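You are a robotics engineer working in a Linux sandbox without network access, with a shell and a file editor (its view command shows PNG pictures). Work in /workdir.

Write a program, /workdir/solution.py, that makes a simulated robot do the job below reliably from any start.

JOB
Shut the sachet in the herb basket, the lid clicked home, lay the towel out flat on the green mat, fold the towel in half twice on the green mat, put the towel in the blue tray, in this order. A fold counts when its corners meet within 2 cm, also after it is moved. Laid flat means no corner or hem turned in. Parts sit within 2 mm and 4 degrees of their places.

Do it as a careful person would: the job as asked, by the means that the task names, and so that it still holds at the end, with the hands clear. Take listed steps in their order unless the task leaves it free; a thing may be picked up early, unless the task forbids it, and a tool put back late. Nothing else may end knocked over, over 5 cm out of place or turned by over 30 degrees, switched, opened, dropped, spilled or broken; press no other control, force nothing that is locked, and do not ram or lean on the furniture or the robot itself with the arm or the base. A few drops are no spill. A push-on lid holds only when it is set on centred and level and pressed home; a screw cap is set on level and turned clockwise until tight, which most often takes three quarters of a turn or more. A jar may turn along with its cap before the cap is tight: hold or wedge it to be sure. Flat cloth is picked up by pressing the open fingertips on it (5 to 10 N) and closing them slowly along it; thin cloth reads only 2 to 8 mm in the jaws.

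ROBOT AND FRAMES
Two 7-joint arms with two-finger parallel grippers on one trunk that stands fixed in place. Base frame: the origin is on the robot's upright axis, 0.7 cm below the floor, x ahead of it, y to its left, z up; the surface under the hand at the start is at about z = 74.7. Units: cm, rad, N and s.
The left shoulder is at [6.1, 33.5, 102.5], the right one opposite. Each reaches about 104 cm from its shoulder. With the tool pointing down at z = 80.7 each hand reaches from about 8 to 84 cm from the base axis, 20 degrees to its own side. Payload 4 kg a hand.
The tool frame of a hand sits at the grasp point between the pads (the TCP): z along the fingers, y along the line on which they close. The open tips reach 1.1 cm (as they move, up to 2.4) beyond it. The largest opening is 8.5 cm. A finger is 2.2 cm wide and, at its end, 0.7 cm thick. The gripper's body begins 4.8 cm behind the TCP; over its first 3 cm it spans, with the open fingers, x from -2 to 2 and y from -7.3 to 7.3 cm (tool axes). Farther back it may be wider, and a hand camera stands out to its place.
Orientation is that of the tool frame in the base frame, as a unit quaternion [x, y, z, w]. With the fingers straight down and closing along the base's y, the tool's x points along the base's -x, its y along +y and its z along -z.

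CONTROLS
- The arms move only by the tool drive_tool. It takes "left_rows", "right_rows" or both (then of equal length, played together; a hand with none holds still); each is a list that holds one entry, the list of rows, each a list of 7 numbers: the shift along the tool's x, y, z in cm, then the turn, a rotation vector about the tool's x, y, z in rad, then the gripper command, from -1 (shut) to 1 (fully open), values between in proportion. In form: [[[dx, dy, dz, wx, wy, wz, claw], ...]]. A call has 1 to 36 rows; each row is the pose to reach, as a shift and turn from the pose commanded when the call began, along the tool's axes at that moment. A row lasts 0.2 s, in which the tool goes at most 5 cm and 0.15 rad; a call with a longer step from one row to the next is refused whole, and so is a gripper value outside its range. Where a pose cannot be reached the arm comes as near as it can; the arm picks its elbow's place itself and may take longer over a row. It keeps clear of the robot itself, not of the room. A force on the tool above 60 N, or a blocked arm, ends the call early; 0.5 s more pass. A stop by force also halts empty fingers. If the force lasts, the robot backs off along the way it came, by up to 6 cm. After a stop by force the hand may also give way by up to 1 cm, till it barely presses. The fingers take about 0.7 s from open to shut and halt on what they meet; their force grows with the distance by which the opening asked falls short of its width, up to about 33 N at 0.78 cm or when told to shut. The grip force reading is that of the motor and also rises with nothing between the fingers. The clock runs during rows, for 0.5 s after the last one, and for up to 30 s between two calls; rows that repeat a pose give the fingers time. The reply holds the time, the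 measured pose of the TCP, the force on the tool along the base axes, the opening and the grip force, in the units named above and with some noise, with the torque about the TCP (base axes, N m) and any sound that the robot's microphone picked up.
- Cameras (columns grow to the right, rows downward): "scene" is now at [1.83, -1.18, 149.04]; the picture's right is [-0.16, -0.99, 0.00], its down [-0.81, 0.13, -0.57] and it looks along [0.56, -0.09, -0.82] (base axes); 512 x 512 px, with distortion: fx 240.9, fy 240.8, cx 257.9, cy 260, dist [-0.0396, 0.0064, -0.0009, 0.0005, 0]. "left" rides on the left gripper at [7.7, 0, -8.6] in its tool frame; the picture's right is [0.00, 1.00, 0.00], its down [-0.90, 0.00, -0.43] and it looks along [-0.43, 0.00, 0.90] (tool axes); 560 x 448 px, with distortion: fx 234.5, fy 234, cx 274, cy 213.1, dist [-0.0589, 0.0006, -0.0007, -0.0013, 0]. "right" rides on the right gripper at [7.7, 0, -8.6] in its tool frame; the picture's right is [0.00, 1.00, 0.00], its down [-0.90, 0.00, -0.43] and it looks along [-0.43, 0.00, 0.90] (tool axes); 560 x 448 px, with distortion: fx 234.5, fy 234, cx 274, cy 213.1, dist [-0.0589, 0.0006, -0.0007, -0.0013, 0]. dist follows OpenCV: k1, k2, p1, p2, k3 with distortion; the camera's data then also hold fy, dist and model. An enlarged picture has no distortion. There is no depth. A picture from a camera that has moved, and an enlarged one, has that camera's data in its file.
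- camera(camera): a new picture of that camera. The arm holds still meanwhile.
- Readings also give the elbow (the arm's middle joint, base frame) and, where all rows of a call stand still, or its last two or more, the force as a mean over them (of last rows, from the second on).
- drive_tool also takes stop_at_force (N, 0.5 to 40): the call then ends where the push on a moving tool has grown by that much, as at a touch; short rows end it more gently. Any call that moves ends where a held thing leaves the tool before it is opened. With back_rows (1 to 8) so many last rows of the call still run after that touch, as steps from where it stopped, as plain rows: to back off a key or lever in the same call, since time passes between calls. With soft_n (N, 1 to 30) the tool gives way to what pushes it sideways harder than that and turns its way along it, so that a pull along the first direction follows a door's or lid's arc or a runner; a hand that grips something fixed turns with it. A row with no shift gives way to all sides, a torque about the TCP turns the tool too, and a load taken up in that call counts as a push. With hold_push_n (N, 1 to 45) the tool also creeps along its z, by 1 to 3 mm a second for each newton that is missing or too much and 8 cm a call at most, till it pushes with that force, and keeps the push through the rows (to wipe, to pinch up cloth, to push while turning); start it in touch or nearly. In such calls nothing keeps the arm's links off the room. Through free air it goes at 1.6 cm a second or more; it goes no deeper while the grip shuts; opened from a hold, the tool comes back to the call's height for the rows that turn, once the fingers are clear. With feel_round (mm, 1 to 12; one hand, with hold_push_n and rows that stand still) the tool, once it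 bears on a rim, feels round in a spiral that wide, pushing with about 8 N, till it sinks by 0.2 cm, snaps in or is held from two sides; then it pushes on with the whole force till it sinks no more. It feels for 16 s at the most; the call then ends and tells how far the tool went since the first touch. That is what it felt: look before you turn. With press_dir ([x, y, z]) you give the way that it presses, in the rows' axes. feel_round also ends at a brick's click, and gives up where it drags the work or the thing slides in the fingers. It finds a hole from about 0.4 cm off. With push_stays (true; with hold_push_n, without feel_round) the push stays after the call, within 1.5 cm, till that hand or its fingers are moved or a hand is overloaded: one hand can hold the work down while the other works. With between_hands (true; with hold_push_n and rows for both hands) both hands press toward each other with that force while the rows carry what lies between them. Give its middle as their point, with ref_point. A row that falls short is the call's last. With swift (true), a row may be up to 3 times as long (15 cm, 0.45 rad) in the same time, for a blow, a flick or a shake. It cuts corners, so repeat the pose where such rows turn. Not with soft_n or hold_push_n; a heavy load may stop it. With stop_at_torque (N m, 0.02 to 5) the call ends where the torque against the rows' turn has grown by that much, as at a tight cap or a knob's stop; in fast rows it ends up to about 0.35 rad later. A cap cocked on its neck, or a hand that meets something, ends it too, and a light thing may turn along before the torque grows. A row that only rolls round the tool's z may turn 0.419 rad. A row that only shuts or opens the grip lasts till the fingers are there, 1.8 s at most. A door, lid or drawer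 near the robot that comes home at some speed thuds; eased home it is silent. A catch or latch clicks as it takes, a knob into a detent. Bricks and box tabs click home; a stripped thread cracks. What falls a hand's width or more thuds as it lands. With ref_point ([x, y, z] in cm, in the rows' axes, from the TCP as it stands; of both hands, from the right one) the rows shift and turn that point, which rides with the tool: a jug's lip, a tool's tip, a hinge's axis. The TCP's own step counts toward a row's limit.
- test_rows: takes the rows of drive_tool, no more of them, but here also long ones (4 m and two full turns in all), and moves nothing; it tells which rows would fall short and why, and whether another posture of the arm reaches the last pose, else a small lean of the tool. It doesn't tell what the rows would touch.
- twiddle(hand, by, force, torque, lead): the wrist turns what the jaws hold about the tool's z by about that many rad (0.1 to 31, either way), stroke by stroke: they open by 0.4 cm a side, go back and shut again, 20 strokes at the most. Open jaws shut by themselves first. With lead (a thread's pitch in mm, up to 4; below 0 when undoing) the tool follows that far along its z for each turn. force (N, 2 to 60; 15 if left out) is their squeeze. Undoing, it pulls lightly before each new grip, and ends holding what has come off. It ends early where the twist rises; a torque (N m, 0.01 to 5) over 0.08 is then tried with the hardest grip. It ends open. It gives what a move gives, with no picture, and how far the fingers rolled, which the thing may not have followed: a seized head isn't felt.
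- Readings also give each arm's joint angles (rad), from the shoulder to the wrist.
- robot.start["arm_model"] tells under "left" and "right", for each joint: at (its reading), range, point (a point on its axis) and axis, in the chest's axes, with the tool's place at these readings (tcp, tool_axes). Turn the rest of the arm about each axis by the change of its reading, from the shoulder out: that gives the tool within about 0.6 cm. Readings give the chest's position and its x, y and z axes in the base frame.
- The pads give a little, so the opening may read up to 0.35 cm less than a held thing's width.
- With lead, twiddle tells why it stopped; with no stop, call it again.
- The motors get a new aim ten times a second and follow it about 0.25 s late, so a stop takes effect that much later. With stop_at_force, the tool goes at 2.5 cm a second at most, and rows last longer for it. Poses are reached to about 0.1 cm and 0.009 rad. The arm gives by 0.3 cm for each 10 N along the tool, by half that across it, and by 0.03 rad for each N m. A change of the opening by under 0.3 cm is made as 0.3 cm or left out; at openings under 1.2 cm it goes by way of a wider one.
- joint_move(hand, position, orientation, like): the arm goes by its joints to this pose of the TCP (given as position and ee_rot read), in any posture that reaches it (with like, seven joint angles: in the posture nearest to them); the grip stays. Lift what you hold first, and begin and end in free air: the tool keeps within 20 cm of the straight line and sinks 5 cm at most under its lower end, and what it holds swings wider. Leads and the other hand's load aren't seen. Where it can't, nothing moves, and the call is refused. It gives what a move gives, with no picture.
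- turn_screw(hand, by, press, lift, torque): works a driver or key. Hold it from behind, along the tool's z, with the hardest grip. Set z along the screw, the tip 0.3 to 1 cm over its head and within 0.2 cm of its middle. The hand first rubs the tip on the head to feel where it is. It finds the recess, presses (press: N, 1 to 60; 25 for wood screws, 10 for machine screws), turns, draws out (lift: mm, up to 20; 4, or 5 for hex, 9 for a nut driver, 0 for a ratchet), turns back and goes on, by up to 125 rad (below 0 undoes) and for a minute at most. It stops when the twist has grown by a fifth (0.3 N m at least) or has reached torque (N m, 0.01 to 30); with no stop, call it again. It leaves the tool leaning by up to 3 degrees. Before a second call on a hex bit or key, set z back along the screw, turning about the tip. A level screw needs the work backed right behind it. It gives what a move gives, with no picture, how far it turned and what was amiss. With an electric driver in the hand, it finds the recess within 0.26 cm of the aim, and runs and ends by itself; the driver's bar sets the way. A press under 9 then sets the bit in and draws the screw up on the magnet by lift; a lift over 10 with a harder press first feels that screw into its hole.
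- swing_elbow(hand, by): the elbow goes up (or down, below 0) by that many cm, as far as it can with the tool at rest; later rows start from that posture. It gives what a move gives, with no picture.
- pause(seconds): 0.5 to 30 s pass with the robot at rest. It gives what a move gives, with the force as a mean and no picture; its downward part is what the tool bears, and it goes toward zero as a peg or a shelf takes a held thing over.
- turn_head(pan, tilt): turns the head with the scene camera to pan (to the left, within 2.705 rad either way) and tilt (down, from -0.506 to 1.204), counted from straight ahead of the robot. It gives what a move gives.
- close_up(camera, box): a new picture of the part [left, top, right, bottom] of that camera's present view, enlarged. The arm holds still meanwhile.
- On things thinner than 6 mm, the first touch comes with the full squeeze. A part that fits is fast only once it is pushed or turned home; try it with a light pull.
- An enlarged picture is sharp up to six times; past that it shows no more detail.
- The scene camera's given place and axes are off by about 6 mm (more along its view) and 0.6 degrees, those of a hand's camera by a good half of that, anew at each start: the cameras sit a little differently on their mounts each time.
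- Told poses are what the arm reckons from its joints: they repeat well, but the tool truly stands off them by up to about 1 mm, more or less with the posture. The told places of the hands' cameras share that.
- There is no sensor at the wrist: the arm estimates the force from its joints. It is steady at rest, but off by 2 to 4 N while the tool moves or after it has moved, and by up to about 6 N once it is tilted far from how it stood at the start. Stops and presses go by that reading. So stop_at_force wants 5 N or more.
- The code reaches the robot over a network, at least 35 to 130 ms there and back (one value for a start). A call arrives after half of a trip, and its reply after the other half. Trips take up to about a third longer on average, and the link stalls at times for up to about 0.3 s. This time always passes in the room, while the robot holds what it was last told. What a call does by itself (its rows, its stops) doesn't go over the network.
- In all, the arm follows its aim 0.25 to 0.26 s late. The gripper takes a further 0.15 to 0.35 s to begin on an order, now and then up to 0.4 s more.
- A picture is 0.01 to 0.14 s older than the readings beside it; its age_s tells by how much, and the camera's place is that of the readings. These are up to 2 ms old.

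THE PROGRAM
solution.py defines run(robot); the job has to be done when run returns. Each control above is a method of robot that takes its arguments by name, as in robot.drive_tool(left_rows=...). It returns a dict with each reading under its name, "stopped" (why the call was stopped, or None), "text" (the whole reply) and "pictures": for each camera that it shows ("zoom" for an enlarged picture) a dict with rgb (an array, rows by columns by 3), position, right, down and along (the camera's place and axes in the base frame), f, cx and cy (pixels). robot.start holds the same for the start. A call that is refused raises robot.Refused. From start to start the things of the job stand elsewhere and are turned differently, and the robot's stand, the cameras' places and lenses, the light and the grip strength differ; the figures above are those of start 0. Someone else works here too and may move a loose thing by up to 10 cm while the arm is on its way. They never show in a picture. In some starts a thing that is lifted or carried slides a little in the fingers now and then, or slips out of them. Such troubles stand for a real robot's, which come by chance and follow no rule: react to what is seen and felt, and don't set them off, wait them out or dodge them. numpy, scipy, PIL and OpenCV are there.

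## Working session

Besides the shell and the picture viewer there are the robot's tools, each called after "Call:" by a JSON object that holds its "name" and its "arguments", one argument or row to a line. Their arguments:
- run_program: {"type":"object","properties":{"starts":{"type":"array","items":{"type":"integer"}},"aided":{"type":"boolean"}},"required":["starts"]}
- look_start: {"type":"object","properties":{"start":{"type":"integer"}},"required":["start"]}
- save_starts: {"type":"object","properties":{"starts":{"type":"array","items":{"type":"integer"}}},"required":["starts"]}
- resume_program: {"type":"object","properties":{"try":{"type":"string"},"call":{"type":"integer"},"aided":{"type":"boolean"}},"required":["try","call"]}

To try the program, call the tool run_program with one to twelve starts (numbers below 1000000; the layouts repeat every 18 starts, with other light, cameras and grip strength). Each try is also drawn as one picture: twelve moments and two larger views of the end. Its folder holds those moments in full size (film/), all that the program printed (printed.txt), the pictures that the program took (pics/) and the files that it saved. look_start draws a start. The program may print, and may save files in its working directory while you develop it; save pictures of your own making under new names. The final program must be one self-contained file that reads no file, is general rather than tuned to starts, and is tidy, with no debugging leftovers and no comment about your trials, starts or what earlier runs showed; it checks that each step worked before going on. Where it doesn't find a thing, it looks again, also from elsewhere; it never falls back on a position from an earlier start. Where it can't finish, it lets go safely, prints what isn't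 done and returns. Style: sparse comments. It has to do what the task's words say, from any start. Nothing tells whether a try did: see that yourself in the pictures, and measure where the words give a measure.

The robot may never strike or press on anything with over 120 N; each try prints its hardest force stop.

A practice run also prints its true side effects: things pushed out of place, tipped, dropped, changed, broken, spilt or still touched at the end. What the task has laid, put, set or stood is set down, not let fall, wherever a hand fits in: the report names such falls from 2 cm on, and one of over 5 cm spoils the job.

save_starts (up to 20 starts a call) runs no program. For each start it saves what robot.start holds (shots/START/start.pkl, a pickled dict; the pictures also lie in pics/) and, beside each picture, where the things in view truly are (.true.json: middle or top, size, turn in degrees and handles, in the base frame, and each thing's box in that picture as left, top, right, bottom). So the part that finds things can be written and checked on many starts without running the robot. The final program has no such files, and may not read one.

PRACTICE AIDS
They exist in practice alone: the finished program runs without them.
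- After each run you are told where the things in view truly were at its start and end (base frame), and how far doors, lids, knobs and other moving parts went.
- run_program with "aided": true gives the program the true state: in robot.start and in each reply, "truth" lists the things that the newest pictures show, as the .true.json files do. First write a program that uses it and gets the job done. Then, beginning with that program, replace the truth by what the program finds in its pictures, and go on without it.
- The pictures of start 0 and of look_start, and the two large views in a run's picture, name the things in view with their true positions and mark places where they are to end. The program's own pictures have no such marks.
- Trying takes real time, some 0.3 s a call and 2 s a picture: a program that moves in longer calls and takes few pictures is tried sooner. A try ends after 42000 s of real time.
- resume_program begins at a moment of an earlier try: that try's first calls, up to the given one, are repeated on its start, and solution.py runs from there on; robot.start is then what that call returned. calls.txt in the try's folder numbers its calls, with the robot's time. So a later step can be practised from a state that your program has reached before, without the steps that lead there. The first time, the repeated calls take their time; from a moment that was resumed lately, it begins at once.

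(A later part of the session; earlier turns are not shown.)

```bash
cd /workdir && cat src/p4_towel.py | sed -n 1,420p
```

```text
Grip = collections.namedtuple("Grip", "corner edge yaw inset layers")


class TowelWork:
    """Spreads the towel, folds it twice and lays it in the tray."""

    SIZE = np.array([39.7, 29.6])
    HALF, QUARTER = np.array([40.3, 15.6]), np.array([21.3, 16.2])
    LAYER = 0.45
    BITES = {1: (3.0, 0.45), 2: (4.2, 0.8), 4: (5.8, 1.45)}  # by layers: how far in and how high a finger pins them

    def __init__(self, bench):
        self.bench = bench
        self.site, self.out = self.choose_site()
        self.along = left_of(self.out)
        self.tried = []
        self.moves = []

    def choose_site(self):
        """Middle and outward axis of a place for the flat towel: on the mat, off the tray, within reach."""
        mat, tray = self.bench.mat, self.bench.tray_outline()

        def merit(x, y, turn):
            middle = np.array([x, y])
            far_left, near_left, near_right, far_right = box = rectangle(middle, towards(turn), self.SIZE[::-1])
            room = min(*(min(depth_in(mat, p), -depth_in(tray, p) - 2) for p in box),
                       *(-depth_in(box, p) - 2 for p in tray))
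            wrists = {"left": (far_left + [5, 0], near_left, near_right + [5, -10]), "right": (far_right, middle)}
            spans = np.array([norm(p - shoulder(hand)[:2]) for hand in SIDE for p in wrists[hand]])
            margins = np.r_[(room - 4) / 1.5, (72 - spans) / 2, (spans - 30) / 3]
            return -np.exp(-margins).sum() - turn ** 2

        x, y, turn = max(itertools.product(range(42, 66), range(-10, 40, 2), np.arange(-0.4, 0.41, 0.1)),
                         key=lambda option: merit(*option))
        return np.array([x, y], float), towards(turn)

    def spot(self, out, along, height):
        return at(self.site + self.out * out + self.along * along, self.bench.z + height)

    def survey(self, height=LAYER):
        bench = self.bench
        bench.park()
        z = bench.z + height
        for view in bench.scene_views(self.site):
            outline = find_towel(view, z, bench.mat)
            if outline is not None:
                around = [at(p + 5 * d, z) for p in outline[::10] for d in COMPASS[::12]]
                outline = find_towel(bench.zoom("scene", view, around), z, bench.mat)
            if outline is not None:
                return outline
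        raise Trouble("the towel isn't to be seen")

    def corner_near(self, hand, place):
        """The corner as the hand's camera sees it."""
        view, z = self.bench.look(hand), self.bench.z + self.LAYER
        outline = find_towel(view, z, self.bench.mat)
        fingers = view.project(self.bench.tips(hand))[1]
        corners = [] if outline is None else [
            c for c in corners_of(outline) if norm(c.place - place) < 6 and 12 < view.project(at(c.place, z))[1] < fingers - 35]
        if not corners:
            raise Trouble("the towel isn't where it was")
        return min(corners, key=lambda c: c.flaw + norm(c.place - place) / 2)

    def pin_of(self, grip):
        """Where the inner finger pins the cloth, and the way in from the edge."""
        inward = left_of(grip.edge) * np.copysign(1, grip.corner.inward @ left_of(grip.edge))
        inset = max(grip.inset, 2.4 / np.tan(np.clip(grip.corner.angle, 0.7, 1.5)))
        return grip.corner.place + inset * grip.edge + self.BITES[grip.layers][0] * inward, inward

    def sweep(self, hand, grip):
        """Poses in which one fingertip rests on the cloth while the other sweeps its edge in along the ground."""
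        (pin, inward), (depth, height) = self.pin_of(grip), self.BITES[grip.layers]
        pin = at(pin, self.bench.ground(pin) + height)
        sideways = least_lean(hand, [pin, pin + UP * 6], grip.yaw, inward * 0.2, level=True) - inward * 0.2
        poses = []
        for opening in np.arange(depth + 1.2, height + 0.75, -0.4):
            lean = sideways + inward * np.arcsin(height / (opening + 0.7))
            q = tips_at(pin + UP * 1.1 * np.sin(norm(sideways)), grip.yaw, lean, opening)
            closing = tool_axes(q)[:, 1]
            poses.append(moved(q, -closing * np.copysign(opening / 2, closing[:2] @ inward)))
        return poses

    def best_grip(self, hand, corner, edge, turn, inset):
        """The grip at a corner that leaves room for a later turn, and its ease."""
        def room(grip):
            poses = self.sweep(hand, grip)
            after = 2.2 - abs(grip.yaw + turn - heading(outward(hand, self.spot(0, 18 * SIDE[hand], 0))))
            reach = min(ease(hand, moved(poses[0], UP * 4)), ease(hand, poses[-1]), 0.55 - norm(poses[0][4:6]))
            before = 2.25 - abs(grip.yaw - heading(outward(hand, corner.place)))
            return min(reach, before, after, 0.05) - 0.01 * (towards(grip.yaw) @ edge)

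        grip = max((Grip(corner, edge, heading(edge) + k * PI, inset, 1) for k in (-1, 0, 1)), key=room)
        return grip, room(grip)

    def inspect(self, grips):
        """The grips with their corners as seen from straight above."""
        for _ in range(3):
            ways = {}
            for hand, (corner, _, yaw, *_) in grips.items():
                q = reaching(hand, at(corner.place - 6 * towards(yaw), self.bench.z + 9), yaw, opening=5)
                ways[hand] = [over_view(q, corner.place)]
            self.bench.move(ways)
            seen = {hand: grip._replace(corner=self.corner_near(hand, grip.corner.place)) for hand, grip in grips.items()}
            if all(norm(seen[hand].corner.place - grips[hand].corner.place) < 2.5 for hand in grips):
                return seen
            grips = seen
        raise Trouble("the towel's corner isn't clear")

    def take(self, grips):
        bench = self.bench
        sweeps = {hand: self.sweep(hand, grip) for hand, grip in grips.items()}
        bench.move({hand: [moved(poses[0], UP * h) for h in (6, 2.5)] for hand, poses in sweeps.items()})
        for hand, poses in sweeps.items():
            bench.go(hand, moved(poses[0], -UP * 0.4), step=0.4, stop_at_force=6)
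            level = bench.position(hand)[2] - poses[0][2] - 0.1
            sweeps[hand] = [moved(q, UP * level) for q in poses]
        bench.drive(sweeps)
        bench.grip(0, *grips)
        self.check_hold(grips)

    def check_hold(self, grips):
        if any(self.bench.opening(hand) < 0.18 * grip.layers for hand, grip in grips.items()):
            raise Trouble("the towel isn't in the fingers")

    def carry(self, grips, ways, turn=0.0, lean=(0, 0)):
        self.bench.move({hand: [reaching(hand, p, grips[hand].yaw + turn, lean) for p in way]
                         for hand, way in ways.items()}, step=3)
        self.check_hold(grips)

    def release(self, hands, away):
        bench = self.bench
        bench.grip(5, *hands)
        poses = {hand: bench.pose(hand) for hand in hands}
        bench.move({hand: [reaching(hand, bench.tips(hand) + at(away, 2.5), q[3], q[4:6], 5)]
                    for hand, q in poses.items()}, step=1.5)

    def staleness(self, corner):
        return 1.5 * sum(norm(corner.place - place) < 3 for place in self.tried)

    def drag_out(self, outline):
        """Hangs the towel from one corner and draws it out over the mat, which leaves another corner at its tail."""
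        middle = outline.mean(axis=0)
        options = []
        for corner, hand in itertools.product(corners_of(outline), SIDE):
            offset = middle - corner.place
            prominence = offset @ self.along if self.moves == ["drag"] else min(norm(offset), 15)
            cost = corner.flaw - prominence / 8 + self.staleness(corner) + 2 * (hand == "right")
            turns = wrap(heading(-self.along) - heading(corner.inward)) + 2 * PI * np.arange(-1, 2)
            for edge, turn in itertools.product(edges_of(corner), turns):
                grip, room = self.best_grip(hand, corner, edge, turn, 1.9)
                options.append((cost + abs(turn) / 20 - 20 * min(room, 0) - room, hand, grip, turn))
        if not options:
            raise Trouble("the towel shows no corner")
        _, hand, grip, turn = min(options, key=lambda option: option[0])
        self.tried.append(grip.corner.place)
        grips = self.inspect({hand: grip})
        self.take(grips)
        self.moves = []
        self.carry(grips, {hand: [at((grip.corner.place + middle) / 2, self.bench.z + 25)]})
        first, last = (-19, min(28, 15 + depth_in(self.bench.mat, self.spot(3, 20, 0)))) if hand == "left" else (-12, 6)
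        profile = ((0, 52), (0.2, 43), (0.55, 22), (1, 1.2))
        self.carry(grips, {hand: [self.spot(3, first + (last - first) * u, h) for u, h in profile]}, turn)
        self.release(grips, self.along * 2)
        self.moves, self.tried = ["drag"], []

    def pairs(self, outline):
        """Pairs of corners that span a long edge or a diagonal, with their cost."""
        corners = [c for c in corners_of(outline) if c.angle < 2.2 and c.flaw < 2.5]
        edge_tries = 5 if area(outline) > 0.75 * self.SIZE.prod() else 2
        for a, b in itertools.permutations(corners, 2):
            gap, way = norm(b.place - a.place), unit(b.place - a.place)
            across = (outline - a.place) @ left_of(way)
            if across.max() < -across.min():
                continue
            cost = a.flaw + b.flaw + self.staleness(a) + self.staleness(b)
            askew = np.arccos(np.clip([edges_of(a)[0] @ way, -edges_of(b)[1] @ way], -1, 1))
            if (-5.5 < gap - self.SIZE[0] < 2 and across.max() > 20
                    and min(4 * askew + [a.flaw, b.flaw]) < 1.8 and askew.max() < 0.85):
                if self.moves.count("edge") < edge_tries:
                    yield cost - across.min() / 8 + abs(gap - self.SIZE[0]) / 3, a, b, "edge"
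            elif -7.5 < gap - norm(self.SIZE) < 4 and self.moves == ["drag"]:
                yield cost + 4 + abs(gap - norm(self.SIZE)) / 8, a, b, "diagonal"

    def pair_grips(self, left, right, span):
        """Both hands' grips and the turn that brings them side by side; None if out of reach."""
        line = unit(left.place - right.place)
        turn = wrap(heading(self.along) - heading(line))
        grips = {}
        for hand, corner in (("left", left), ("right", right)):
            # A diagonal is held beside its corners, so that they stay clear of the crease.
            edge, inset = (-SIDE[hand] * line, 1.9) if span == "edge" else (edges_of(corner)[hand == "left"], 7.0)
            grips[hand], room = self.best_grip(hand, corner, edge, turn, inset)
            if room < -0.04 or line[1] < -0.1:
                return None
        return grips, turn

    def lay_out(self, grips, turn, span, middle):
        """Hangs the towel between both hands and draws it out over the site."""
        self.tried += [grip.corner.place for grip in grips.values()]
        grips = self.inspect(grips)
        self.take(grips)
        self.moves.append(span)
        left, right = (grip.corner.place for grip in grips.values())
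        held = {hand: self.bench.tips(hand) for hand in SIDE}
        slack = (self.SIZE[0] if span == "edge" else norm(self.SIZE)) - norm(left - right)
        half = (norm(held["left"] - held["right"]) + np.clip(slack, -1, 3)) / 2
        self.carry(grips, {hand: [p + UP * 22] for hand, p in held.items()})
        side = np.copysign(1, (middle - left) @ left_of(right - left)) if span == "edge" else -1
        profile = [(20, 31), (13, 24)] if span == "edge" else [(19, 37), (19, 31), (10, 25)]
        profile += [(-2, 10), (-12, 0.9)]
        self.carry(grips, {hand: [self.spot(side * out, half * SIDE[hand], h) for out, h in profile] for hand in SIDE}, turn)
        self.release(grips, -side * self.out)
        self.tried = [self.spot(-side * 14.5, (half + 2) * SIDE[hand], 0)[:2] for hand in SIDE] if span == "edge" else []

    def spread(self, outline):
        for cost, a, b, span in sorted(self.pairs(outline), key=lambda pair: pair[0]):
            plan = self.pair_grips(a, b, span) or self.pair_grips(b, a, span)
            if cost < 8 and plan:
                return self.lay_out(*plan, span, outline.mean(axis=0))
        return self.drag_out(outline)

    def flat_edges(self, outline):
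        """Grips at the near and the far edge if the towel lies flat on the mat within reach, else None."""
        quad = quadrilateral(outline, self.SIZE)
        if quad is None or any(c.flaw > 1.3 or depth_in(self.bench.mat, c.place) < 1 for c in quad):
            return None
        plans = [self.pair_grips(*pair, "edge") for pair in (quad[:2], quad[:1:-1])]
        if not all(plans) or abs(plans[0][1]) > 0.35:
            return None
        near, far = (self.inspect(grips) for grips, _ in plans)
        corners = [grip.corner for grip in (near["left"], near["right"], far["right"], far["left"])]
        lengths = [norm(a.place - b.place) for a, b in zip(corners, corners[1:] + corners[:1])]
        return (near, far) if abs(lengths - np.tile(self.SIZE, 2)).max() < 1.3 else None

    def lay_flat(self):
        for _ in range(8):
            outline = self.survey()
            edges = self.flat_edges(outline)
            if edges:
                self.moves, self.tried = [], []
                return edges
            self.spread(outline)
        raise Trouble("the towel doesn't lie flat yet")

    def fold(self, grips, targets, way, top, height, tilt):
        """Carries the held corners over in an arc and lays them on the targets."""
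        bench = self.bench
        ways = {hand: [] for hand in grips}
        for (hand, grip), k in itertools.product(grips.items(), range(1, 9)):
            start, held = bench.pose(hand), bench.tips(hand)[:2]
            offset = held - grip.corner.place
            end = targets[hand] + offset - 2 * (offset @ way) * way
            u = (1 - np.cos(PI * k / 8)) / 4 + k / 16
            rise = 0.5 + (height - 0.5) * u + top * abs(np.sin(PI * k / 8)) ** 0.8
            lean = start[4:6] * max(0, 1 - k / 4) - way * tilt * max(0, k - 2) / 6
            ways[hand].append(reaching(hand, at(held + (end - held) * u, bench.z + rise), start[3], lean))
        bench.move(ways, step=3)
        self.check_hold(grips)

    def fold_lengthwise(self, near, far):
        along = unit(sum(SIDE[hand] * grip.corner.place for grips in (near, far) for hand, grip in grips.items()))
        way = left_of(along)
        skew = np.mean([far[hand].corner.place - near[hand].corner.place for hand in SIDE], axis=0) @ along
        self.take(far)
        # The upper layer gains length on the inside of the next fold, so it starts a little back.
        aim = (skew / 2 - 0.4) * along - 0.7 * way
        self.fold(far, {hand: grip.corner.place + aim for hand, grip in near.items()}, way, 9, 1.8, 0.35)
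        self.release(far, way)

    def folded_corners(self, size, height):
        quad = quadrilateral(self.survey(height), size)
        if quad is None:
            raise Trouble("the towel isn't folded evenly")
        return quad

    def fold_across(self):
        near_left, near_right, _, _ = self.folded_corners(self.HALF, 0.8)
        out = left_of(unit(near_right.place - near_left.place))
        grip, target = self.inspect({hand: Grip(corner, out, heading(out), 5.5, 2)
                                     for hand, corner in zip(SIDE, (near_left, near_right))}).values()
        way = unit(target.corner.place - grip.corner.place)
        self.bench.park("right")
        self.take({"left": grip})
        self.fold({"left": grip}, {"left": target.corner.place - 0.3 * way}, way, 13, 2.8, 0.5)
        self.release(["left"], 6 * way)

    def square_up(self, hand, corner, edge):
        """Taps the layers that stand out at the open end back into line with the others."""
        bench, way = self.bench, -left_of(edge)
        ahead = heading(outward(hand, corner.place))
        yaw = ahead + wrap(heading(way) - ahead, PI)
        corner = self.inspect({hand: Grip(corner, edge, yaw, 0, 4)})[hand].corner
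        above, ready, beside, home = (
            reaching(hand, at(corner.place + 1.1 * edge + s * way, bench.ground(corner.place) + h), yaw)
            for s, h in ((2.3, 9), (2.3, 4.5), (2.3, 0.3), (-0.5, 0.3)))
        bench.grip(0, hand)
        bench.go(hand, above, ready)
        bench.go(hand, beside, step=0.5, stop_at_force=8)
        if bench.position(hand)[2] < beside[2] + 0.3:
            bench.go(hand, home, beside, step=0.5, stop_at_force=10)
        bench.go(hand, above)
        return corner

    def tray_plans(self, grip):
        """For each way along the tray that the towel can be drawn out: its merit, the turn and where the fingers end."""
        bench = self.bench
        inward = self.pin_of(grip)[1]

        def room(middle, way):
            track = rectangle(middle - 1.2 * way, way, self.QUARTER + [5.6, 0])
            walls = min(depth_in(bench.tray_outline(-0.5), p) for p in track)
            return min(walls, -depth_in(track, bench.basket) - 2.8, 2.5) - norm(middle - bench.tray) / 8

        spots = [bench.tray + a * bench.tray_axis + b * left_of(bench.tray_axis)
                 for a in np.arange(-7, 7.1, 0.25) for b in range(-3, 4)]
        for way in (bench.tray_axis, -bench.tray_axis):
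            middle = max(spots, key=lambda p: room(p, way))
            turn = wrap(heading(-way) - heading(inward))
            end = (middle + (self.QUARTER[0] / 2 - self.BITES[4][0]) * way
                   + (grip.inset - self.QUARTER[1] / 2) * towards(heading(grip.edge) + turn))
            reach = min(ease("right", reaching("right", at(end - 18 * way, bench.z + 25), grip.yaw + turn)),
                        ease("right", tips_at(at(end + 3 * way, bench.z + 4), grip.yaw + turn)))
            yield room(middle, way) + 5 * min(reach, 0.08) - abs(turn) / 2, turn, end, way

    def put_away(self):
        bench, hand = self.bench, "right"
        near_left, corner, _, _ = self.folded_corners(self.QUARTER, 1.5)
        bench.inspect_tray(hand)
        out = left_of(unit(corner.place - near_left.place))
        corner = self.square_up(hand, corner, out)
        grips = self.inspect({hand: Grip(corner, out, heading(out), 5.5, 4)})
        _, turn, end, way = max(self.tray_plans(grips[hand]), key=lambda plan: plan[0])
        pin, inward = self.pin_of(grips[hand])
        self.take(grips)
        self.carry(grips, {hand: [at(pin + s * inward, bench.z + h) for s, h in ((2, 9), (8, 17), (8, 25))]},
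                   lean=0.4 * inward)
        profile = ((18, 25), (18, 17), (13, 13), (6, 7.5), (0, 3.2), (-0.7, 2.0))
        self.carry(grips, {hand: [at(end - s * way, bench.z + h) for s, h in profile]}, turn)
        # One finger stays on the towel while the other lets its end spread out, then slides it clear of the wall.
        q = bench.pose(hand)
        steps = [(opening, 0) for opening in (2, 3, 4, 5, 6, 6.8, 6.8, 6.8)] + [(6.8, back) for back in (0.8, 1.6, 2.4)]
        bench.drive({hand: [tips_at(at(end + way * (opening / 2 - back), bench.z + 2.0), q[3], q[4:6], opening)
                            for opening, back in steps]})
        with contextlib.suppress(Trouble):
            bench.go(hand, moved(bench.pose(hand), UP * 7))
            self.square_up(hand, corner._replace(place=end + 3.5 * way - 5.5 * left_of(way)), left_of(way))

    def check_tray(self):
        outline = self.survey(2.0)
        if min(depth_in(self.bench.tray_outline(), p) for p in outline) < -2:
            raise Trouble("the towel isn't in the tray")
        if abs(bounding_box(outline)[2] - self.QUARTER).max() > 2.5:
            raise Trouble("the towel didn't stay folded")

    def recover(self):
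        """Lowers a held towel onto the mat, lets go and brings the arms back to their usual posture."""
        bench = self.bench
        ways = {}
        for hand in SIDE:
            tips, yaw = bench.tips(hand), bench.pose(hand)[3]
            if bench.asked[hand] == 0 and bench.opening(hand) > 0.15 and tips[2] > bench.z + 6:
                place = self.spot(0, -8, 0) if depth_in(bench.tray_outline(3), tips) > 0 else tips
                ways[hand] = [reaching(hand, at(place, z), yaw) for z in (tips[2], bench.z + 5)]
        if ways:
            with contextlib.suppress(Trouble):
                bench.move(ways, step=3)
        bench.grip(5, *SIDE)
        bench.park()

    def attempt(self):
        self.fold_lengthwise(*persist(self.lay_flat, self.recover, 6))
        persist(self.fold_across, self.recover, 3)
        persist(self.put_away, self.recover, 3)
        self.check_tray()

    def run(self):
        persist(self.attempt, self.recover, 4)
```

```bash
cd /workdir && cat src/p2_vision.py src/p3_basket.py src/p5_main.py
```

```text
TRAY_SIZE, TRAY_RIM, TRAY_FLOOR = np.array([36.0, 26.0]), 3.5, 0.4
BASKET_HEIGHT, LID_SEAT = 4.4, 3.6
PROFILES = {  # (radius, height over the foot) of what makes a part's outline
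    "sachet": [(1.4, 0.0), (1.83, 0.45), (1.83, 2.75), (1.4, 3.2)],
    "lid": [(2.8, 0.0), (2.8, 1.0), (0.8, 2.7)],
    "basket": [(2.15, 0.0), (2.77, 3.3), (2.77, 3.6), (2.45, 4.4)],
}
COMPASS = towards(np.linspace(0, 2 * PI, 48, endpoint=False)).T


def disc(size):
    return cv2.getStructuringElement(cv2.MORPH_ELLIPSE, (size, size))


def tints(rgb):
    logs = np.log(cv2.GaussianBlur(rgb.astype(np.float32), (0, 0), 0.8) + 6)
    return logs[..., 0] - logs[..., 1], logs[..., 2] - logs[..., 1]


def colours(rgb):
    """A mask for each thing's colour; the mat serves as the white balance."""
    red, blue = tints(rgb)
    mat = (red < -0.08) & (blue + red / 2 < -0.15) & (abs(blue - red - 0.05) < 0.25)
    light = np.median(rgb[..., 1])
    if mat.mean() > 0.05:
        light = np.median(rgb[..., 1][mat])
        red = red - np.clip(np.median(red[mat]) + 0.27, -0.12, 0.12)
        blue = blue - np.clip(np.median(blue[mat]) + 0.19, -0.12, 0.12)
    cool, green = blue - red, -blue - red / 2
    pink = (red > 0.12) & (blue > -0.11 - 0.15 * red)
    lit = cv2.morphologyEx(np.uint8(pink & (rgb[..., 0] > 0.9 * light)), cv2.MORPH_CLOSE, disc(21))
    return {
        "mat": (abs(cool - 0.05) < 0.22) & (green > 0.18),
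        "tray": (cool > 0.24) & (green < 0.13),
        "towel": pink & (lit > 0),
        "olive": (cool < -0.17) & (green > 0.22),
        "teal": (cool > 0.25) & (green > 0.13),
        "greenish": (cool > -0.1) & (green > 0.1) & (red < -0.1),
        "grey": (cool < 0.2) & (green < 0.19) & (red < 0.25),
        "not blue": cool < 0.07,
    }


def part_masks(name, masks):
    """Several masks for a part, as glare or its background may spoil one."""
    return {"sachet": [masks["olive"]], "lid": [masks["teal"], masks["greenish"]],
            "basket": [masks["grey"], masks["grey"] & masks["not blue"], masks["not blue"]]}[name]


def blobs(mask, speck=3):
    """Outer contours in pixels, the largest first."""
    mask = cv2.morphologyEx(cv2.medianBlur(np.uint8(mask), 3), cv2.MORPH_OPEN, disc(speck))
    contours, _ = cv2.findContours(mask, cv2.RETR_LIST, cv2.CHAIN_APPROX_NONE)
    outer = [c for c in contours if cv2.contourArea(c, True) < -20]
    return [c[:, 0].astype(float) for c in sorted(outer, key=cv2.contourArea, reverse=True)]


def area(polygon):
    return cv2.contourArea(np.float32(polygon))


def depth_in(polygon, p):
    return cv2.pointPolygonTest(np.float32(polygon), (float(p[0]), float(p[1])), True)


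def bounding_box(polygon):
    """Middle, long axis (leftward) and size of the smallest rectangle round the polygon."""
    middle, size, degrees = cv2.minAreaRect(np.float32(polygon))
    axis = towards(np.radians(degrees) + (PI / 2 if size[0] < size[1] else 0))
    return np.array(middle), axis * np.copysign(1, axis[1]), np.array(sorted(size, reverse=True))


def rectangle(middle, axis, size):
    return np.array([middle + axis * a * size[0] / 2 + left_of(axis) * b * size[1] / 2
                     for a, b in ((1, 1), (-1, 1), (-1, -1), (1, -1))])


def fit_solid(view, pixels, solid, guess):
    """Fits a convex solid's outline to a blob; gives its parameters and the misfit in cm."""
    seen = (pixels @ COMPASS.T).max(axis=0) + 0.4
    pixel = (solid(guess).mean(axis=0) - view.origin) @ view.axes[2] / view.focal[0]
    fit = least_squares(lambda x: (view.project(solid(x)) @ COMPASS.T).max(axis=0) - seen, guess,
                        loss="soft_l1", max_nfev=30)
    return fit.x, np.percentile(abs(fit.fun), 75) * abs(pixel)


def part_solid(name, foot):
    return np.concatenate([np.c_[COMPASS * r, np.full(len(COMPASS), h)] for r, h in PROFILES[name]]) + foot


def find_part(view, name, z, near, within, tolerance, any_height=False):
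    """The middle of the part's foot, or None."""
    radius, height = PROFILES[name][1]
    best, least = None, tolerance
    for pixels in itertools.chain(*(blobs(mask, 5)[:25] for mask in part_masks(name, colours(view.rgb)))):
        polygon = view.on_plane(pixels, z + height)
        middle = polygon.mean(axis=0)
        if norm(middle - near[:2]) < within and 0.5 < area(polygon) / (PI * radius ** 2) < 3.5:
            x, misfit = fit_solid(view, pixels, lambda x: part_solid(name, [*x, z][:3]),
                                  at(middle, z) if any_height else middle)
            if misfit < least:
                best, least = np.array([*x, z][:3]), misfit
    return best


def find_mat(view, z):
    polygons = [view.on_plane(p, z) for p in blobs(colours(view.rgb)["mat"], 5)[:6]]
    polygons = [p for p in polygons if area(p) > 150 and np.abs(p).max() < 150]
    if not polygons or area(polygons[0]) < 1500:
        return None
    return cv2.convexHull(np.float32(np.concatenate(polygons)))[:, 0].astype(float)


def find_tray(view, z, mat):
    """The tray's middle and long axis, or None."""
    def solid(x):
        return np.array([at(p, z + h) for p in rectangle(x[:2], towards(x[2]), TRAY_SIZE) for h in (0.3, TRAY_RIM)])

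    masks = colours(view.rgb)
    for pixels in blobs(ndimage.binary_closing(masks["tray"] | masks["teal"]))[:4]:
        middle, axis, size = bounding_box(view.on_plane(pixels, z + TRAY_RIM))
        if depth_in(mat, middle) > 0 and size[1] > 15:
            x, misfit = fit_solid(view, pixels, solid, np.array([*middle, heading(axis)]))
            if misfit < 1.5:
                return x[:2], towards(x[2])
    return None


def finger_outline(opening):
    """Points on the open fingertips' outline as the hand's camera sees it, in the tool's axes."""
    y, z = opening / 2, tip_length(opening)
    edges = [((0.83, y + 0.8, z - 0.5), (0.83, y + 0.8, z - 0.1)), ((0.83, y + 0.7, z), (0.83, y + 0.2, z)),
             ((0.7, y, z), (-0.7, y, z)), ((-1.07, y, z - 0.4), (-1.07, y, z - 2.2))]
    side = np.concatenate([np.linspace(a, b, 10) for a, b in edges])
    return np.concatenate([side, side * [1, -1, 1]])


def camera_offset(view, fingers):
    """How far the camera truly is from its told place, by where it sees the fingertips against the mat."""
    red, blue = tints(view.rgb)
    green = np.uint8(np.clip(-(red + blue) * 250 + 60, 0, 255))
    _, behind = cv2.threshold(cv2.medianBlur(green, 5), 0, 1, cv2.THRESH_OTSU)
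    field = ndimage.distance_transform_edt(behind) - ndimage.distance_transform_edt(1 - behind)
    field = ndimage.gaussian_filter(field - np.sign(field) / 2, 1)

    def misses(offset):
        u, v = view.project(fingers - offset).T
        return np.r_[ndimage.map_coordinates(field, [v, u], order=1, mode="nearest"), offset]

    fits = [least_squares(misses, guess, loss="soft_l1") for guess in itertools.product((-0.3, 0.3), repeat=3)]
    best = min(fits, key=lambda fit: fit.cost)
    return best.x if np.percentile(abs(best.fun), 75) < 3.5 else None


Corner = collections.namedtuple("Corner", "place inward angle flaw")


def find_towel(view, z, mat):
    """The towel's outline at height z, anticlockwise with a point every 2 mm, or None."""
    for pixels in blobs(colours(view.rgb)["towel"], 3)[:6]:
        outline = view.on_plane(pixels, z)
        if area(outline) > 10 and depth_in(mat, np.median(outline, axis=0)) > -3:
            outline = outline[::int(np.sign(cv2.contourArea(np.float32(outline), True)))]
            outline = ndimage.gaussian_filter1d(outline, 1, axis=0, mode="wrap")
            run = np.cumsum(np.linalg.norm(outline - np.roll(outline, 1, axis=0), axis=1))
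            return np.stack([np.interp(np.arange(0, run[-1], 0.2), run, v, period=run[-1]) for v in outline.T], -1)
    return None


def fit_line(points):
    """A point on the line, its direction along the points, and how far they stray from it."""
    middle = points.mean(axis=0)
    way = np.linalg.svd(points - middle, full_matrices=False)[2][0]
    return middle, way * np.copysign(1, way @ (points[-1] - points[0])), np.std(points @ left_of(way))


def corners_of(outline):
    """The outline's convex points; flaw grows as one looks less like a corner of the cloth."""
    back, ahead = (np.roll(outline, k, axis=0) - outline for k in (9, -9))
    angles = (np.arctan2(*back.T[::-1]) - np.arctan2(*ahead.T[::-1])) % (2 * PI)
    corners = []
    for i in np.flatnonzero((angles == ndimage.minimum_filter1d(angles, 15, mode="wrap")) & (angles < 2.5)):
        (p, a, bend_a), (q, b, bend_b) = (fit_line(outline.take(i + k * np.arange(3, 16), axis=0, mode="wrap"))
                                          for k in (-1, 1))
        angle, inward = np.arccos(np.clip(a @ b, -1, 1)), unit(a + b)
        tip = p + a * np.linalg.lstsq(np.c_[a, -b], q - p, rcond=None)[0][0]
        blunt = np.linalg.norm(outline - tip, axis=1).min()
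        flaw = max(angle - 1.6, 0) * 2 + max(1.3 - angle, 0) + blunt * np.sin(angle / 2) * 2 + (bend_a + bend_b) * 3
        corners.append(Corner(tip if norm(tip - outline[i]) < 0.8 else outline[i], inward, angle, flaw))
    return corners


def edges_of(corner):
    """The ways in which the outline leaves the corner, onward and back."""
    return [towards(heading(corner.inward) + side * min(corner.angle, 1.75) / 2) for side in (-1, 1)]


def bulge(outline, a, b):
    """How far the outline strays from the straight line on its way from a to b."""
    i, j = (np.argmin(np.linalg.norm(outline - p, axis=1)) for p in (a, b))
    return np.abs((np.roll(outline, -i, axis=0)[:(j - i) % len(outline) + 1] - a) @ left_of(unit(b - a))).max()


def quadrilateral(outline, size):
    """The near left, near right, far right and far left corner; None unless the outline is a rectangle of that size."""
    corners, box = corners_of(outline), bounding_box(outline)
    picks = [min(range(len(corners)), key=lambda k: norm(corners[k].place - p), default=None) for p in rectangle(*box)]
    if len(set(picks)) < 4 or abs(box[2] - size).max() > 2.5:
        return None
    quad = [corners[k] for k in picks]
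    return quad if all(bulge(outline, a.place, b.place) < 1.8 for a, b in zip(quad, quad[1:] + quad[:1])) else None


class Bench(Body):
    """The robot with what it knows of the mat and the tray."""

    def __init__(self, robot):
        super().__init__(robot)
        self.z = 74.5  # a guess until the mat has been felt
        self.mat = self.tray = self.tray_axis = self.basket = None
        self.postures = {}

    def rest_pose(self, hand):
        return pose([33, 50 * SIDE[hand], 104], 0.3 * SIDE[hand])

    def park(self, *hands):
        ways = {}
        for hand in hands or SIDE:
            now, rest = self.pose(hand), self.rest_pose(hand)
            if norm(now[:3] - rest[:3]) > 2:
                rise = max(0.0, self.z + 15 - now[2])
                ways[hand] = [reaching(hand, self.tips(hand) + UP * rise, now[3], now[4:6], now[6]), rest]
        if ways:
            with contextlib.suppress(Trouble):
                self.move(ways)
        for hand in ways:
            if abs(self.joints(hand) - self.postures[hand]).max() > 0.6:
                self.home(hand)

    def home(self, hand):
        q = self.rest_pose(hand)
        self.call("joint_move", hand=hand, position=q[:3].tolist(), like=[-0.5 * SIDE[hand], 0.2, 0, 1.7, 0, 1.2, 0],
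                  orientation=Rotation.from_matrix(tool_axes(q)).as_quat().tolist())
        self.postures.setdefault(hand, self.joints(hand))

    def scene_views(self, target):
        """The head camera's view, then others turned about the target."""
        yield self.look("scene")
        for pan in (0, 0.3, -0.3):
            self.call("turn_head", pan=heading(target) + pan, tilt=0.96)
            yield self.look("scene")

    def find_bench(self):
        for view in self.scene_views((60, -10)):
            self.mat = find_mat(view, self.z)
            tray = None if self.mat is None else find_tray(view, self.z, self.mat)
            if tray is not None:
                self.tray, self.tray_axis = tray
                return view
        raise Trouble("the mat and the tray are not to be seen")

    def tray_outline(self, margin=0.0):
        return rectangle(self.tray, self.tray_axis, TRAY_SIZE + 2 * margin)

    def ground(self, p):
        return self.z + TRAY_FLOOR * (depth_in(self.tray_outline(), p) > 0)

    def inspect_tray(self, hand):
        """Takes a closer look at the tray and at the shut basket in it."""
        self.find_bench()
        yaw = heading(outward(hand, self.tray))
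        q = reaching(hand, at(self.tray, self.z + 36), yaw, opening=WIDE)
        self.go(hand, q)
        view = self.look(hand)
        self.tray, self.tray_axis = find_tray(view, self.z, self.mat) or (self.tray, self.tray_axis)
        lid = find_part(view, "lid", self.z + TRAY_FLOOR + LID_SEAT, self.basket, 12, 0.5)
        self.basket = self.basket if lid is None else lid

    def bare_spot(self, hand, view):
        xs, ys = np.arange(15, 95.0), np.arange(-70, 70.0)
        grid = np.stack([*np.meshgrid(xs, ys), np.full((len(ys), len(xs)), self.z)], -1)
        bare = cv2.remap(np.uint8(colours(view.rgb)["mat"]), np.float32(view.project(grid)), None, cv2.INTER_NEAREST)
        room = ndimage.distance_transform_edt(np.pad(cv2.medianBlur(bare, 3), 1))[1:-1, 1:-1]
        away = np.linalg.norm(grid[..., :2] - shoulder(hand)[:2], axis=-1)
        score = np.where((away > 35) & (away < 76), np.minimum(room, 10) - away / 30, -9)
        return grid.reshape(-1, 3)[np.argmax(score), :2]

    def calibrate(self, hand):
        """Feels the mat's height and finds how the hand's camera sits on its mount."""
        spot = self.bare_spot(hand, self.find_bench())
        yaw = heading(outward(hand, spot))
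        lean = least_lean(hand, [at(spot, self.z), at(spot, self.z + 12)], yaw)
        self.go(hand, *(tips_at(at(spot, self.z + h), yaw, lean) for h in (12, 2.5)))
        if not self.go(hand, tips_at(at(spot, self.z - 3.5), yaw, lean), step=0.25, stop_at_force=7):
            raise Trouble("the mat wasn't felt")
        self.z = self.tips(hand)[2] - 1.1 * np.sin(norm(lean))
        above = moved(self.pose(hand), UP * 1.0, opening=WIDE)
        self.drive({hand: [moved(above, opening=0), above]})
        fingers = self.position(hand) + finger_outline(self.opening(hand)) @ self.axes(hand).T
        around = fingers + np.array(list(itertools.product((-0.8, 0.8), repeat=3)))[:, None]
        offset = camera_offset(self.zoom(hand, self.look(hand), around.reshape(-1, 3)), fingers)
        if offset is None:
            raise Trouble("the fingertips weren't made out")
        self.mount_error[hand] = self.axes(hand).T @ offset

    def get_ready(self):
        for hand in SIDE:
            self.home(hand)
        for hand in SIDE:
            persist(lambda: self.calibrate(hand), self.park, 3)
            self.park(hand)


class BasketWork:
    """The right hand puts the sachet into the basket and presses the lid on."""

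    HAND = "right"
    GRIPS = {"sachet": (2.2, 3.15), "lid": (1.45, 1.6)}  # the fingertips' height over the foot, the width held

    def __init__(self, bench):
        self.bench = bench
        self.floor = bench.z + TRAY_FLOOR
        self.places = {}
        self.yaw, self.lean = 0.0, np.zeros(2)
        self.view = self.put_back = None

    def over(self, xy, height, opening):
        return tips_at(at(xy, self.floor + height), self.yaw, self.lean, opening)

    def overviews(self):
        bench, hand = self.bench, self.HAND
        bench.park()
        view = bench.find_bench()
        yield bench.zoom("scene", view, [at(p, bench.z + 2) for p in bench.tray_outline(7)])
        for turn in (0, 1.2, -1.2):
            yaw = heading(outward(hand, bench.tray)) + turn
            bench.go(hand, reaching(hand, at(bench.tray, bench.z + 28), yaw, opening=WIDE))
            yield bench.look(hand)

    def survey(self, *names):
        for view in self.overviews():
            for name in set(names) - set(self.places):
                foot = find_part(view, name, self.floor, self.bench.tray, 32, 0.5)
                if foot is not None:
                    self.places[name] = foot
            if set(names) <= set(self.places):
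                break
        else:
            raise Trouble("not found: " + ", ".join(set(names) - set(self.places)))
        middle = np.mean(list(self.places.values()), axis=0)[:2]
        ahead = heading(outward(self.HAND, middle))
        self.yaw = ahead + np.clip(wrap(heading(middle - self.bench.tray) - ahead), -1.8, 1.8)
        self.lean = least_lean(self.HAND, [p + UP * h for p in self.places.values() for h in (1, 10)], self.yaw)

    def inspect(self, name, height=9.0, opening=WIDE):
        """Looks down on a part from close by, following it if it has been moved."""
        aim = self.places.pop(name)
        for _ in range(3):
            self.bench.go(self.HAND, over_view(self.over(aim, height, opening), aim))
            self.view = self.bench.look(self.HAND)
            foot = find_part(self.view, name, self.floor, aim, 14, 0.2, any_height=True)
            if foot is None:
                break
            if norm(foot[:2] - aim[:2]) < 1.6:
                self.places[name] = foot
                return foot
            aim = foot
        raise Trouble(f"the {name} isn't where it was")

    def locate(self, name):
        if name in self.places:
            with contextlib.suppress(Trouble):
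                return self.inspect(name)
        self.survey(name)
        return self.inspect(name)

    def take(self, name):
        bench, hand = self.bench, self.HAND
        height, width = self.GRIPS[name]
        foot = self.locate(name)
        level = bench.ground(foot) - self.floor
        if name == "lid" and foot[2] > self.floor + 2.5:
            level = LID_SEAT + 0.5
        grasp = moved(self.over(foot, level + height, width), opening=width + 2.2)
        bench.go(hand, moved(grasp, UP * 5), moved(grasp, UP * 2))
        if bench.go(hand, grasp, step=0.5, stop_at_force=10) and bench.position(hand)[2] > grasp[2] + 0.5:
            raise Trouble(f"the fingers met something on their way to the {name}")
        self.put_back = grasp
        bench.grip(0, hand)
        if abs(bench.opening(hand) - width) > 0.6:
            raise Trouble(f"the {name} isn't in the fingers")
        bench.go(hand, self.over(foot, height + max(BASKET_HEIGHT + 0.4, level + 1.5), 0), step=2.5)

    def bring_over_basket(self, name):
        height = self.GRIPS[name][0] + BASKET_HEIGHT
        basket = self.inspect("basket", height + 0.6, 0)
        self.bench.go(self.HAND, self.over(basket - 4.5 * at(towards(self.yaw), 0), height + 1.2, 0),
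                      self.over(basket, height + 1.2, 0), step=2.5)
        return basket

    def sachet_is_in(self):
        basket = self.locate("basket")
        u, v = self.view.project([at(basket[:2] + p, self.floor + 3.6) for p in COMPASS]).astype(int).T
        return colours(self.view.rgb)["olive"][v, u].mean() > 0.6

    def insert_sachet(self):
        bench, hand = self.bench, self.HAND
        if self.sachet_is_in():
            return
        self.take("sachet")
        low = self.over(self.bring_over_basket("sachet"), BASKET_HEIGHT + 0.05, 0)
        if bench.go(hand, low, step=0.4, stop_at_force=7) and bench.position(hand)[2] > low[2] + 1.2:
            raise Trouble("the sachet didn't go into the basket")
        self.let_go(5.0)
        if not self.sachet_is_in():
            raise Trouble("the sachet isn't in the basket")

    def shut_lid(self):
        bench, hand = self.bench, self.HAND
        if "basket" not in self.places:
            self.locate("basket")
        self.take("lid")
        home = self.over(self.bring_over_basket("lid"), LID_SEAT + self.GRIPS["lid"][0], 0)
        bench.go(hand, moved(home, -UP * 0.8), step=0.25, stop_at_force=7)
        presses = [{"hold_push_n": 22}, {"hold_push_n": 35, "feel_round": 4}, {"hold_push_n": 45}]
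        on_rim = bench.position(hand)[2] > home[2] + 0.45
        for press in presses[int(on_rim):]:
            if bench.heard("snap", "click") or bench.opening(hand) < 1:
                break
            bench.drive({hand: [bench.pose(hand)] * 8}, press_dir=(-bench.axes(hand)[2]).tolist(), **press)
        if not bench.heard("snap", "click"):
            raise Trouble("the lid didn't click")
        bench.basket = self.places["basket"]
        with contextlib.suppress(Trouble):
            self.let_go(4.0)

    def let_go(self, opening):
        bench, hand = self.bench, self.HAND
        self.put_back = None
        bench.grip(opening, hand)
        bench.go(hand, self.over(bench.tips(hand), 9, opening))

    def recover(self):
        """Lifts the hand and sets a held part back where it stood."""
        bench, hand = self.bench, self.HAND
        bench.go(hand, moved(bench.pose(hand), UP * max(0.0, self.floor + 8 - bench.tips(hand)[2])))
        if self.put_back is not None and bench.asked[hand] == 0 and bench.opening(hand) > 1.0:
            place = moved(self.put_back, opening=0)
            bench.go(hand, moved(place, UP * (bench.position(hand)[2] - place[2])))
            bench.go(hand, place, step=0.5, stop_at_force=7)
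            self.let_go(bench.opening(hand) + 2)

    def run(self):
        with contextlib.suppress(Trouble):
            self.survey("sachet", "basket", "lid")
        persist(self.insert_sachet, self.recover, 6)
        persist(self.shut_lid, self.recover, 6)


def run(robot):
    bench = Bench(robot)
    to_do = {"shut the sachet in the basket": BasketWork, "fold the towel and put it in the tray": TowelWork}
    try:
        bench.get_ready()
        for task, work in list(to_do.items()):
            work(bench).run()
            del to_do[task]
    except Trouble as trouble:
        print(f"Not done ({trouble}): " + "; ".join(to_do))
    with contextlib.suppress(Trouble):
        bench.park()
```

```bash
cd /workdir && cat dev/mk.sh dev/sum.sh dev/res.sh; cat dev/tl.py; cat dev/t1.py; cat dev/c1.py; cat dev/e18.py; ls; ls runs 2>/dev/null | tail -20
```

```text
#!/bin/bash
cd /workdir; cat src/p*.py dev/hooks.py "$@" dev/tail.py > solution.py; python3 dev/lint.py; date
#!/bin/bash
cd /workdir; r=${1:-$(ls runs | tail -1 | cut -c1-3)}
for d in $(ls -d runs/${r}_* | sort -t t -k3 -n); do echo -n "${d#*start}: "; grep -E '^>>|left the tool|^EXC|trying again' $d/log.txt | grep -v -E "ended early: stopped.*left the" | sed -E 's/>> open ([0-9.]+) top.*/[\1]/; s/>> take//; s/.*left the tool.*/SLIP/; s/.*the towel isn.t in the fingers.*/EMPTY/; s/.*the towel isn.t where it was.*/MOVED/; s/>> //; s/:c//g; s/\+[01]\.[0-9]//g' | tr '\n' ' ' | tr -s ' '; echo; done; date
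#!/bin/bash
# res.sh run_dir script : build with the calibration of that run
cd /workdir; python3 - $1 > dev/_cal.py <<'P'
import re,sys
l=re.search(r'^z (.*)',open(f'/workdir/runs/{sys.argv[1]}/log.txt').read(),re.M)[1]
v=[float(x) for x in re.findall(r'-?[\d.]+',l)]
print(f'''def resume(robot):
    b=Bench(robot); b.z={v[0]}; b.mount_error['left']=np.array({v[1:4]}); b.mount_error['right']=np.array({v[4:7]})
    log('z',round(b.z,2),b.mount_error['left'],b.mount_error['right'])
    b.find_bench(); return b,TowelWork(b)
def snap(b,r=16,c=None):
    v=b.look('scene'); c=b.truth['towel']['centre'] if c is None else c
    b.zoom('scene',v,[np.add(c,d) for d in itertools.product((-r,r),(-r,r),(0,))])
''')
P
shift; dev/mk.sh dev/tl.py dev/_cal.py "$@"
def tr(b):
    t=b.truth['towel']; return np.array(t['own_corners']),t['lies_open'],round(t['top_z']-b.z,1)
def around(cls,name,before=None,after=None):
    f=getattr(cls,name)
    def g(s,*a,**k):
        if before: before(s,*a,**k)
        r=f(s,*a,**k)
        if after: after(s,r,*a,**k)
        return r
    setattr(cls,name,g)
def snap(b,r=16,c=None):
    v=b.look('scene'); c=b.truth['towel']['centre'] if c is None else c
    b.zoom('scene',v,[np.add(c,d) for d in itertools.product((-r,r),(-r,r),(0,))])
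def _take(s,grips):
    C=tr(s.bench)[0][:,:2]; o=[]
    for h,(c,*_) in grips.items():
        d=np.linalg.norm(C-c.place,axis=1); o.append(f'{h[0]}:c{d.argmin()}+{d.min():.1f}')
    if not s.stage: log('>> take',*o)
def _took(s,r,grips):
    if s.stage: log('>> o',*[s.bench.opening(h) for h in grips])
    if s.stage=='T' and DETAIL: detail(s,'grip',grips)
def detail(s,tag,hands):
    b=s.bench; snap(b,9 if len(hands)==1 else 22,np.mean([b.tips(h) for h in hands],axis=0)); C=tr(b)[0][s.K]
    log('%%',s.stage,tag,*[fm(s,C[k]-C[1]) for k in (2,3,0)],'tips',*[fm(s,b.tips(h)-C[1]) for h in hands],*[b.opening(h) for h in hands])
DETAIL=True
TowelWork.stage=None
around(TowelWork,'take',_take,_took)
def _rel(s,hands,away):
    if s.stage and DETAIL: detail(s,'held',hands)
around(TowelWork,'release',_rel)
def _flat(w,o):
    w.stage=None; C,op,top=tr(w.bench)
    log('>> open',op,'top',top,'area',round(area(o)/1175,2),'true',np.linalg.norm(C-np.roll(C,1,0),axis=1))
around(TowelWork,'flat_edges',_flat)
def _cn(s,c,hand,place):
    C=tr(s.bench)[0]; k=np.linalg.norm(C[:,:2]-c.place,axis=1).argmin()
    log('corner',hand,k,'err',c.place-C[k,:2],'prior',place-C[k,:2],'h',round(C[k,2]-s.bench.z,1),'flaw',round(c.flaw,1))
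around(TowelWork,'corner_near',None,_cn)
def order(w):
    C=tr(w.bench)[0][:,:2]; m=C.mean(0)
    return [int(np.argmax((C-m)@(w.along*a+w.out*o))) for a,o in ((1,-1),(-1,-1),(-1,1),(1,1))]
def fm(w,d): return '(%.1f %.1f %.1f)'%(d[:2]@w.out,-d[:2]@w.along,d[2])
def rel(w,o,*a):
    if not w.stage: return
    C=tr(w.bench)[0][w.K]
    if w.stage=='T' and hasattr(w,'turn'): C=C@Rotation.from_rotvec([0,0,w.turn]).as_matrix()
    s=fm(w,C[3]-C[0])+fm(w,C[2]-C[1]) if w.stage=='F1' else ''.join(fm(w,C[k]-C[1]) for k in (2,3,0))+' max %.1f'%max(norm((a-b)[:2]) for a in C for b in C)
    log('>>',w.stage,s,'top',tr(w.bench)[2],bounding_box(o)[2].round(1))
around(TowelWork,'survey',None,rel)
def _f1(w,*a): w.K=order(w); w.stage='F1'; log('K',w.K)
around(TowelWork,'fold_lengthwise',_f1)
def _fc(w,r,size,h): w.stage='F2' if size[0]>30 else 'T'
around(TowelWork,'folded_corners',None,_fc)
def _carry(w,grips,ways,turn=0.0,lean=None): w.turn=turn
around(TowelWork,'carry',_carry)
def _tray(b,r,hand):
    t=b.truth['blue tray']; log('tray err',b.tray-(t.get('centre') or t.get('top'))[:2],b.basket[:2]-b.truth['herb basket']['centre'][:2])
around(Bench,'inspect_tray',None,_tray)
LIMIT=2200
def _rdy(b,r): log('z',round(b.z,2),b.mount_error['left'],b.mount_error['right'])
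around(Bench,'get_ready',None,_rdy)
def _run(w): log('site',w.site,round(heading(w.out),1))
around(TowelWork,'run',_run)
DETAIL=False
def _sq(w,hand,corner,edge):
    w.bench.look('scene'); C=tr(w.bench)[0][w.K]; M=np.array([edge,-left_of(edge)]).T
    log('>> J',''.join('(%.1f %.1f)'%tuple((C[k]-C[1])[:2]@M) for k in (2,3,0)),'%.1f'%max(norm((a-b)[:2]) for a in C for b in C))
around(TowelWork,'square_up',_sq,lambda w,r,*a:_sq(w,*a))
def stack(w,tag,axis=None,pic=True):
    b=w.bench
    if pic: snap(b,13)
    else: b.look('scene')
    C=tr(b)[0][w.K]; c=np.array(b.truth['towel']['centre'])
    way=towards(heading(C.mean(0)[:2]-c[:2])+0.64) if axis is None else axis
    D=(C-C[1])[[2,3,0]]
    print(tag,*['(%.1f %.1f %.1f)'%(d[:2]@left_of(way),d[:2]@way,d[2]) for d in D],'max %.1f'%max(norm((p-q)[:2]) for p in C for q in C),'top',tr(b)[2])
def cycle(w,depth=5.8,inset=5.5,drag=0,tilt=0.5,h=2.8,mode='air',opening=5,back=0,pic=False,lift_tilt=0.4):
    b,hand=w.bench,'right'
    b.look('scene'); C=tr(b)[0][w.K]; c=np.array(b.truth['towel']['centre'])
    way=towards(heading(C.mean(0)[:2]-c[:2])+0.64); out=left_of(way)
    w.BITES={**w.BITES,4:(depth,1.45)}
    grips=w.inspect({hand:Grip(Corner(C.mean(0)[:2],unit(out-way),1.57,0),out,heading(out),inset,4)})
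    pin,inward=w.pin_of(grips[hand]); w.take(grips); o=b.opening(hand)
    if pic: stack(w,'grip',way)
    w.carry(grips,{hand:[at(pin+s*inward,b.z+z) for s,z in ((2,9),(8,17),(8,22))]},lean=lift_tilt*inward)
    turn=wrap(heading(-w.along)-heading(way)); way=-w.along; end=w.spot(-6,-12,0)[:2]
    prof=[(14+drag,22),(14+drag,16.6),(9+drag,12.6),(4+drag/2,7.1),(0,h)]
    w.carry(grips,{hand:[at(end-s*way,b.z+z) for s,z in prof]},turn,-tilt*way)
    if pic: stack(w,'held',way)
    if mode=='air':
        b.grip(opening,hand); q=b.pose(hand)
        b.go(hand,reaching(hand,b.tips(hand)+at(4*way,2.5),q[3],q[4:6],opening),step=1.5)
    else:
        g=Grip(Corner(end+depth*way-inset*left_of(way),unit(left_of(way)-way),1.57,0),left_of(way),grips[hand].yaw+turn,inset,4)
        P=w.sweep(hand,g)[::-1]
        b.go(hand,tips_at(at(end+0.7*way,b.z+1.6),g.yaw),step=0.7)
        b.drive({hand:[moved(b.pose(hand),at(way*(u-1.3)/2,-(tip_length(1.3)-tip_length(u))),u) for u in (3,5,7,8.5,8.5,8.5)]})
        if pic: stack(w,'open',way)
        if back: b.go(hand,moved(b.pose(hand),at(-back*way,0)),step=0.7)
    b.go(hand,moved(b.pose(hand),UP*5),moved(b.pose(hand),at(12*way,20)))
    stack(w,'>> C o%.2f'%o,pic=pic)
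def side(w,name):
    b=w.bench; C=tr(b)[0][w.K]; v=b.look('scene'); m=C.mean(0); way=w.way
    ims=[]
    for s in (-17,-2):
        c=m+at(way*s,0); ims.append(b.zoom('scene',v,[c+d for d in itertools.product((-3,3),(-5,5),(0,))]).rgb[128:384])
    cv2.imwrite(name+'.png',np.hstack(ims)[...,::-1])
def run(robot):
    b,w=resume(robot); w.K=[0,3,2,1]; h='right'
    b.look('scene'); C=tr(b)[0][w.K]; c=np.array(b.truth['towel']['centre'])
    way=w.way=towards(heading(C.mean(0)[:2]-c[:2])+0.64); out=left_of(way)
    stack(w,'before',way,False); side(w,'s0')
    def P(a,o,z,yaw=heading(out),op=0): return tips_at(at(C[1,:2]+a*way+o*out,b.z+z),yaw,opening=op)
    def away(): b.go(h,moved(b.pose(h),UP*4),P(12,8,14))
    def jog(a0,o0,a1,o1,yaw,tag,n):
        nonlocal C
        b.go(h,P(a0,o0,8,yaw),P(a0,o0,0.3,yaw)); b.go(h,P(a1,o1,0.3,yaw),step=0.4); stack(w,tag+' ing',way,False); b.go(h,P(a0,o0,0.3,yaw),step=1); away(); stack(w,tag,way,False); print(((tr(b)[0][w.K[1]]-C[1])[:2]@np.array([out,way]).T)); side(w,n); C=tr(b)[0][w.K]
    jog(3,1.2,-0.8,1.2,heading(out),'end 1.5','s1')
    jog(-1.2,-3,-1.2,0.3,heading(out)-PI/2,'side 1','s2')
    jog(3,1.2,-2.3,1.2,heading(out),'end 3','s3')
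    jog(-1.2,-3,-1.2,1.8,heading(out)-PI/2,'side 2.5','s4')
dev
pics
runs
shots
solution.py
src
start0
045_start18
045_start3
045_start4
045_start5
045_start6
045_start8
046_start15
047_start15
048_start12
048_start14
048_start17
048_start18
048_start19
048_start20
048_start21
048_start23
048_start24
048_start4
048_start7
048_start9
```

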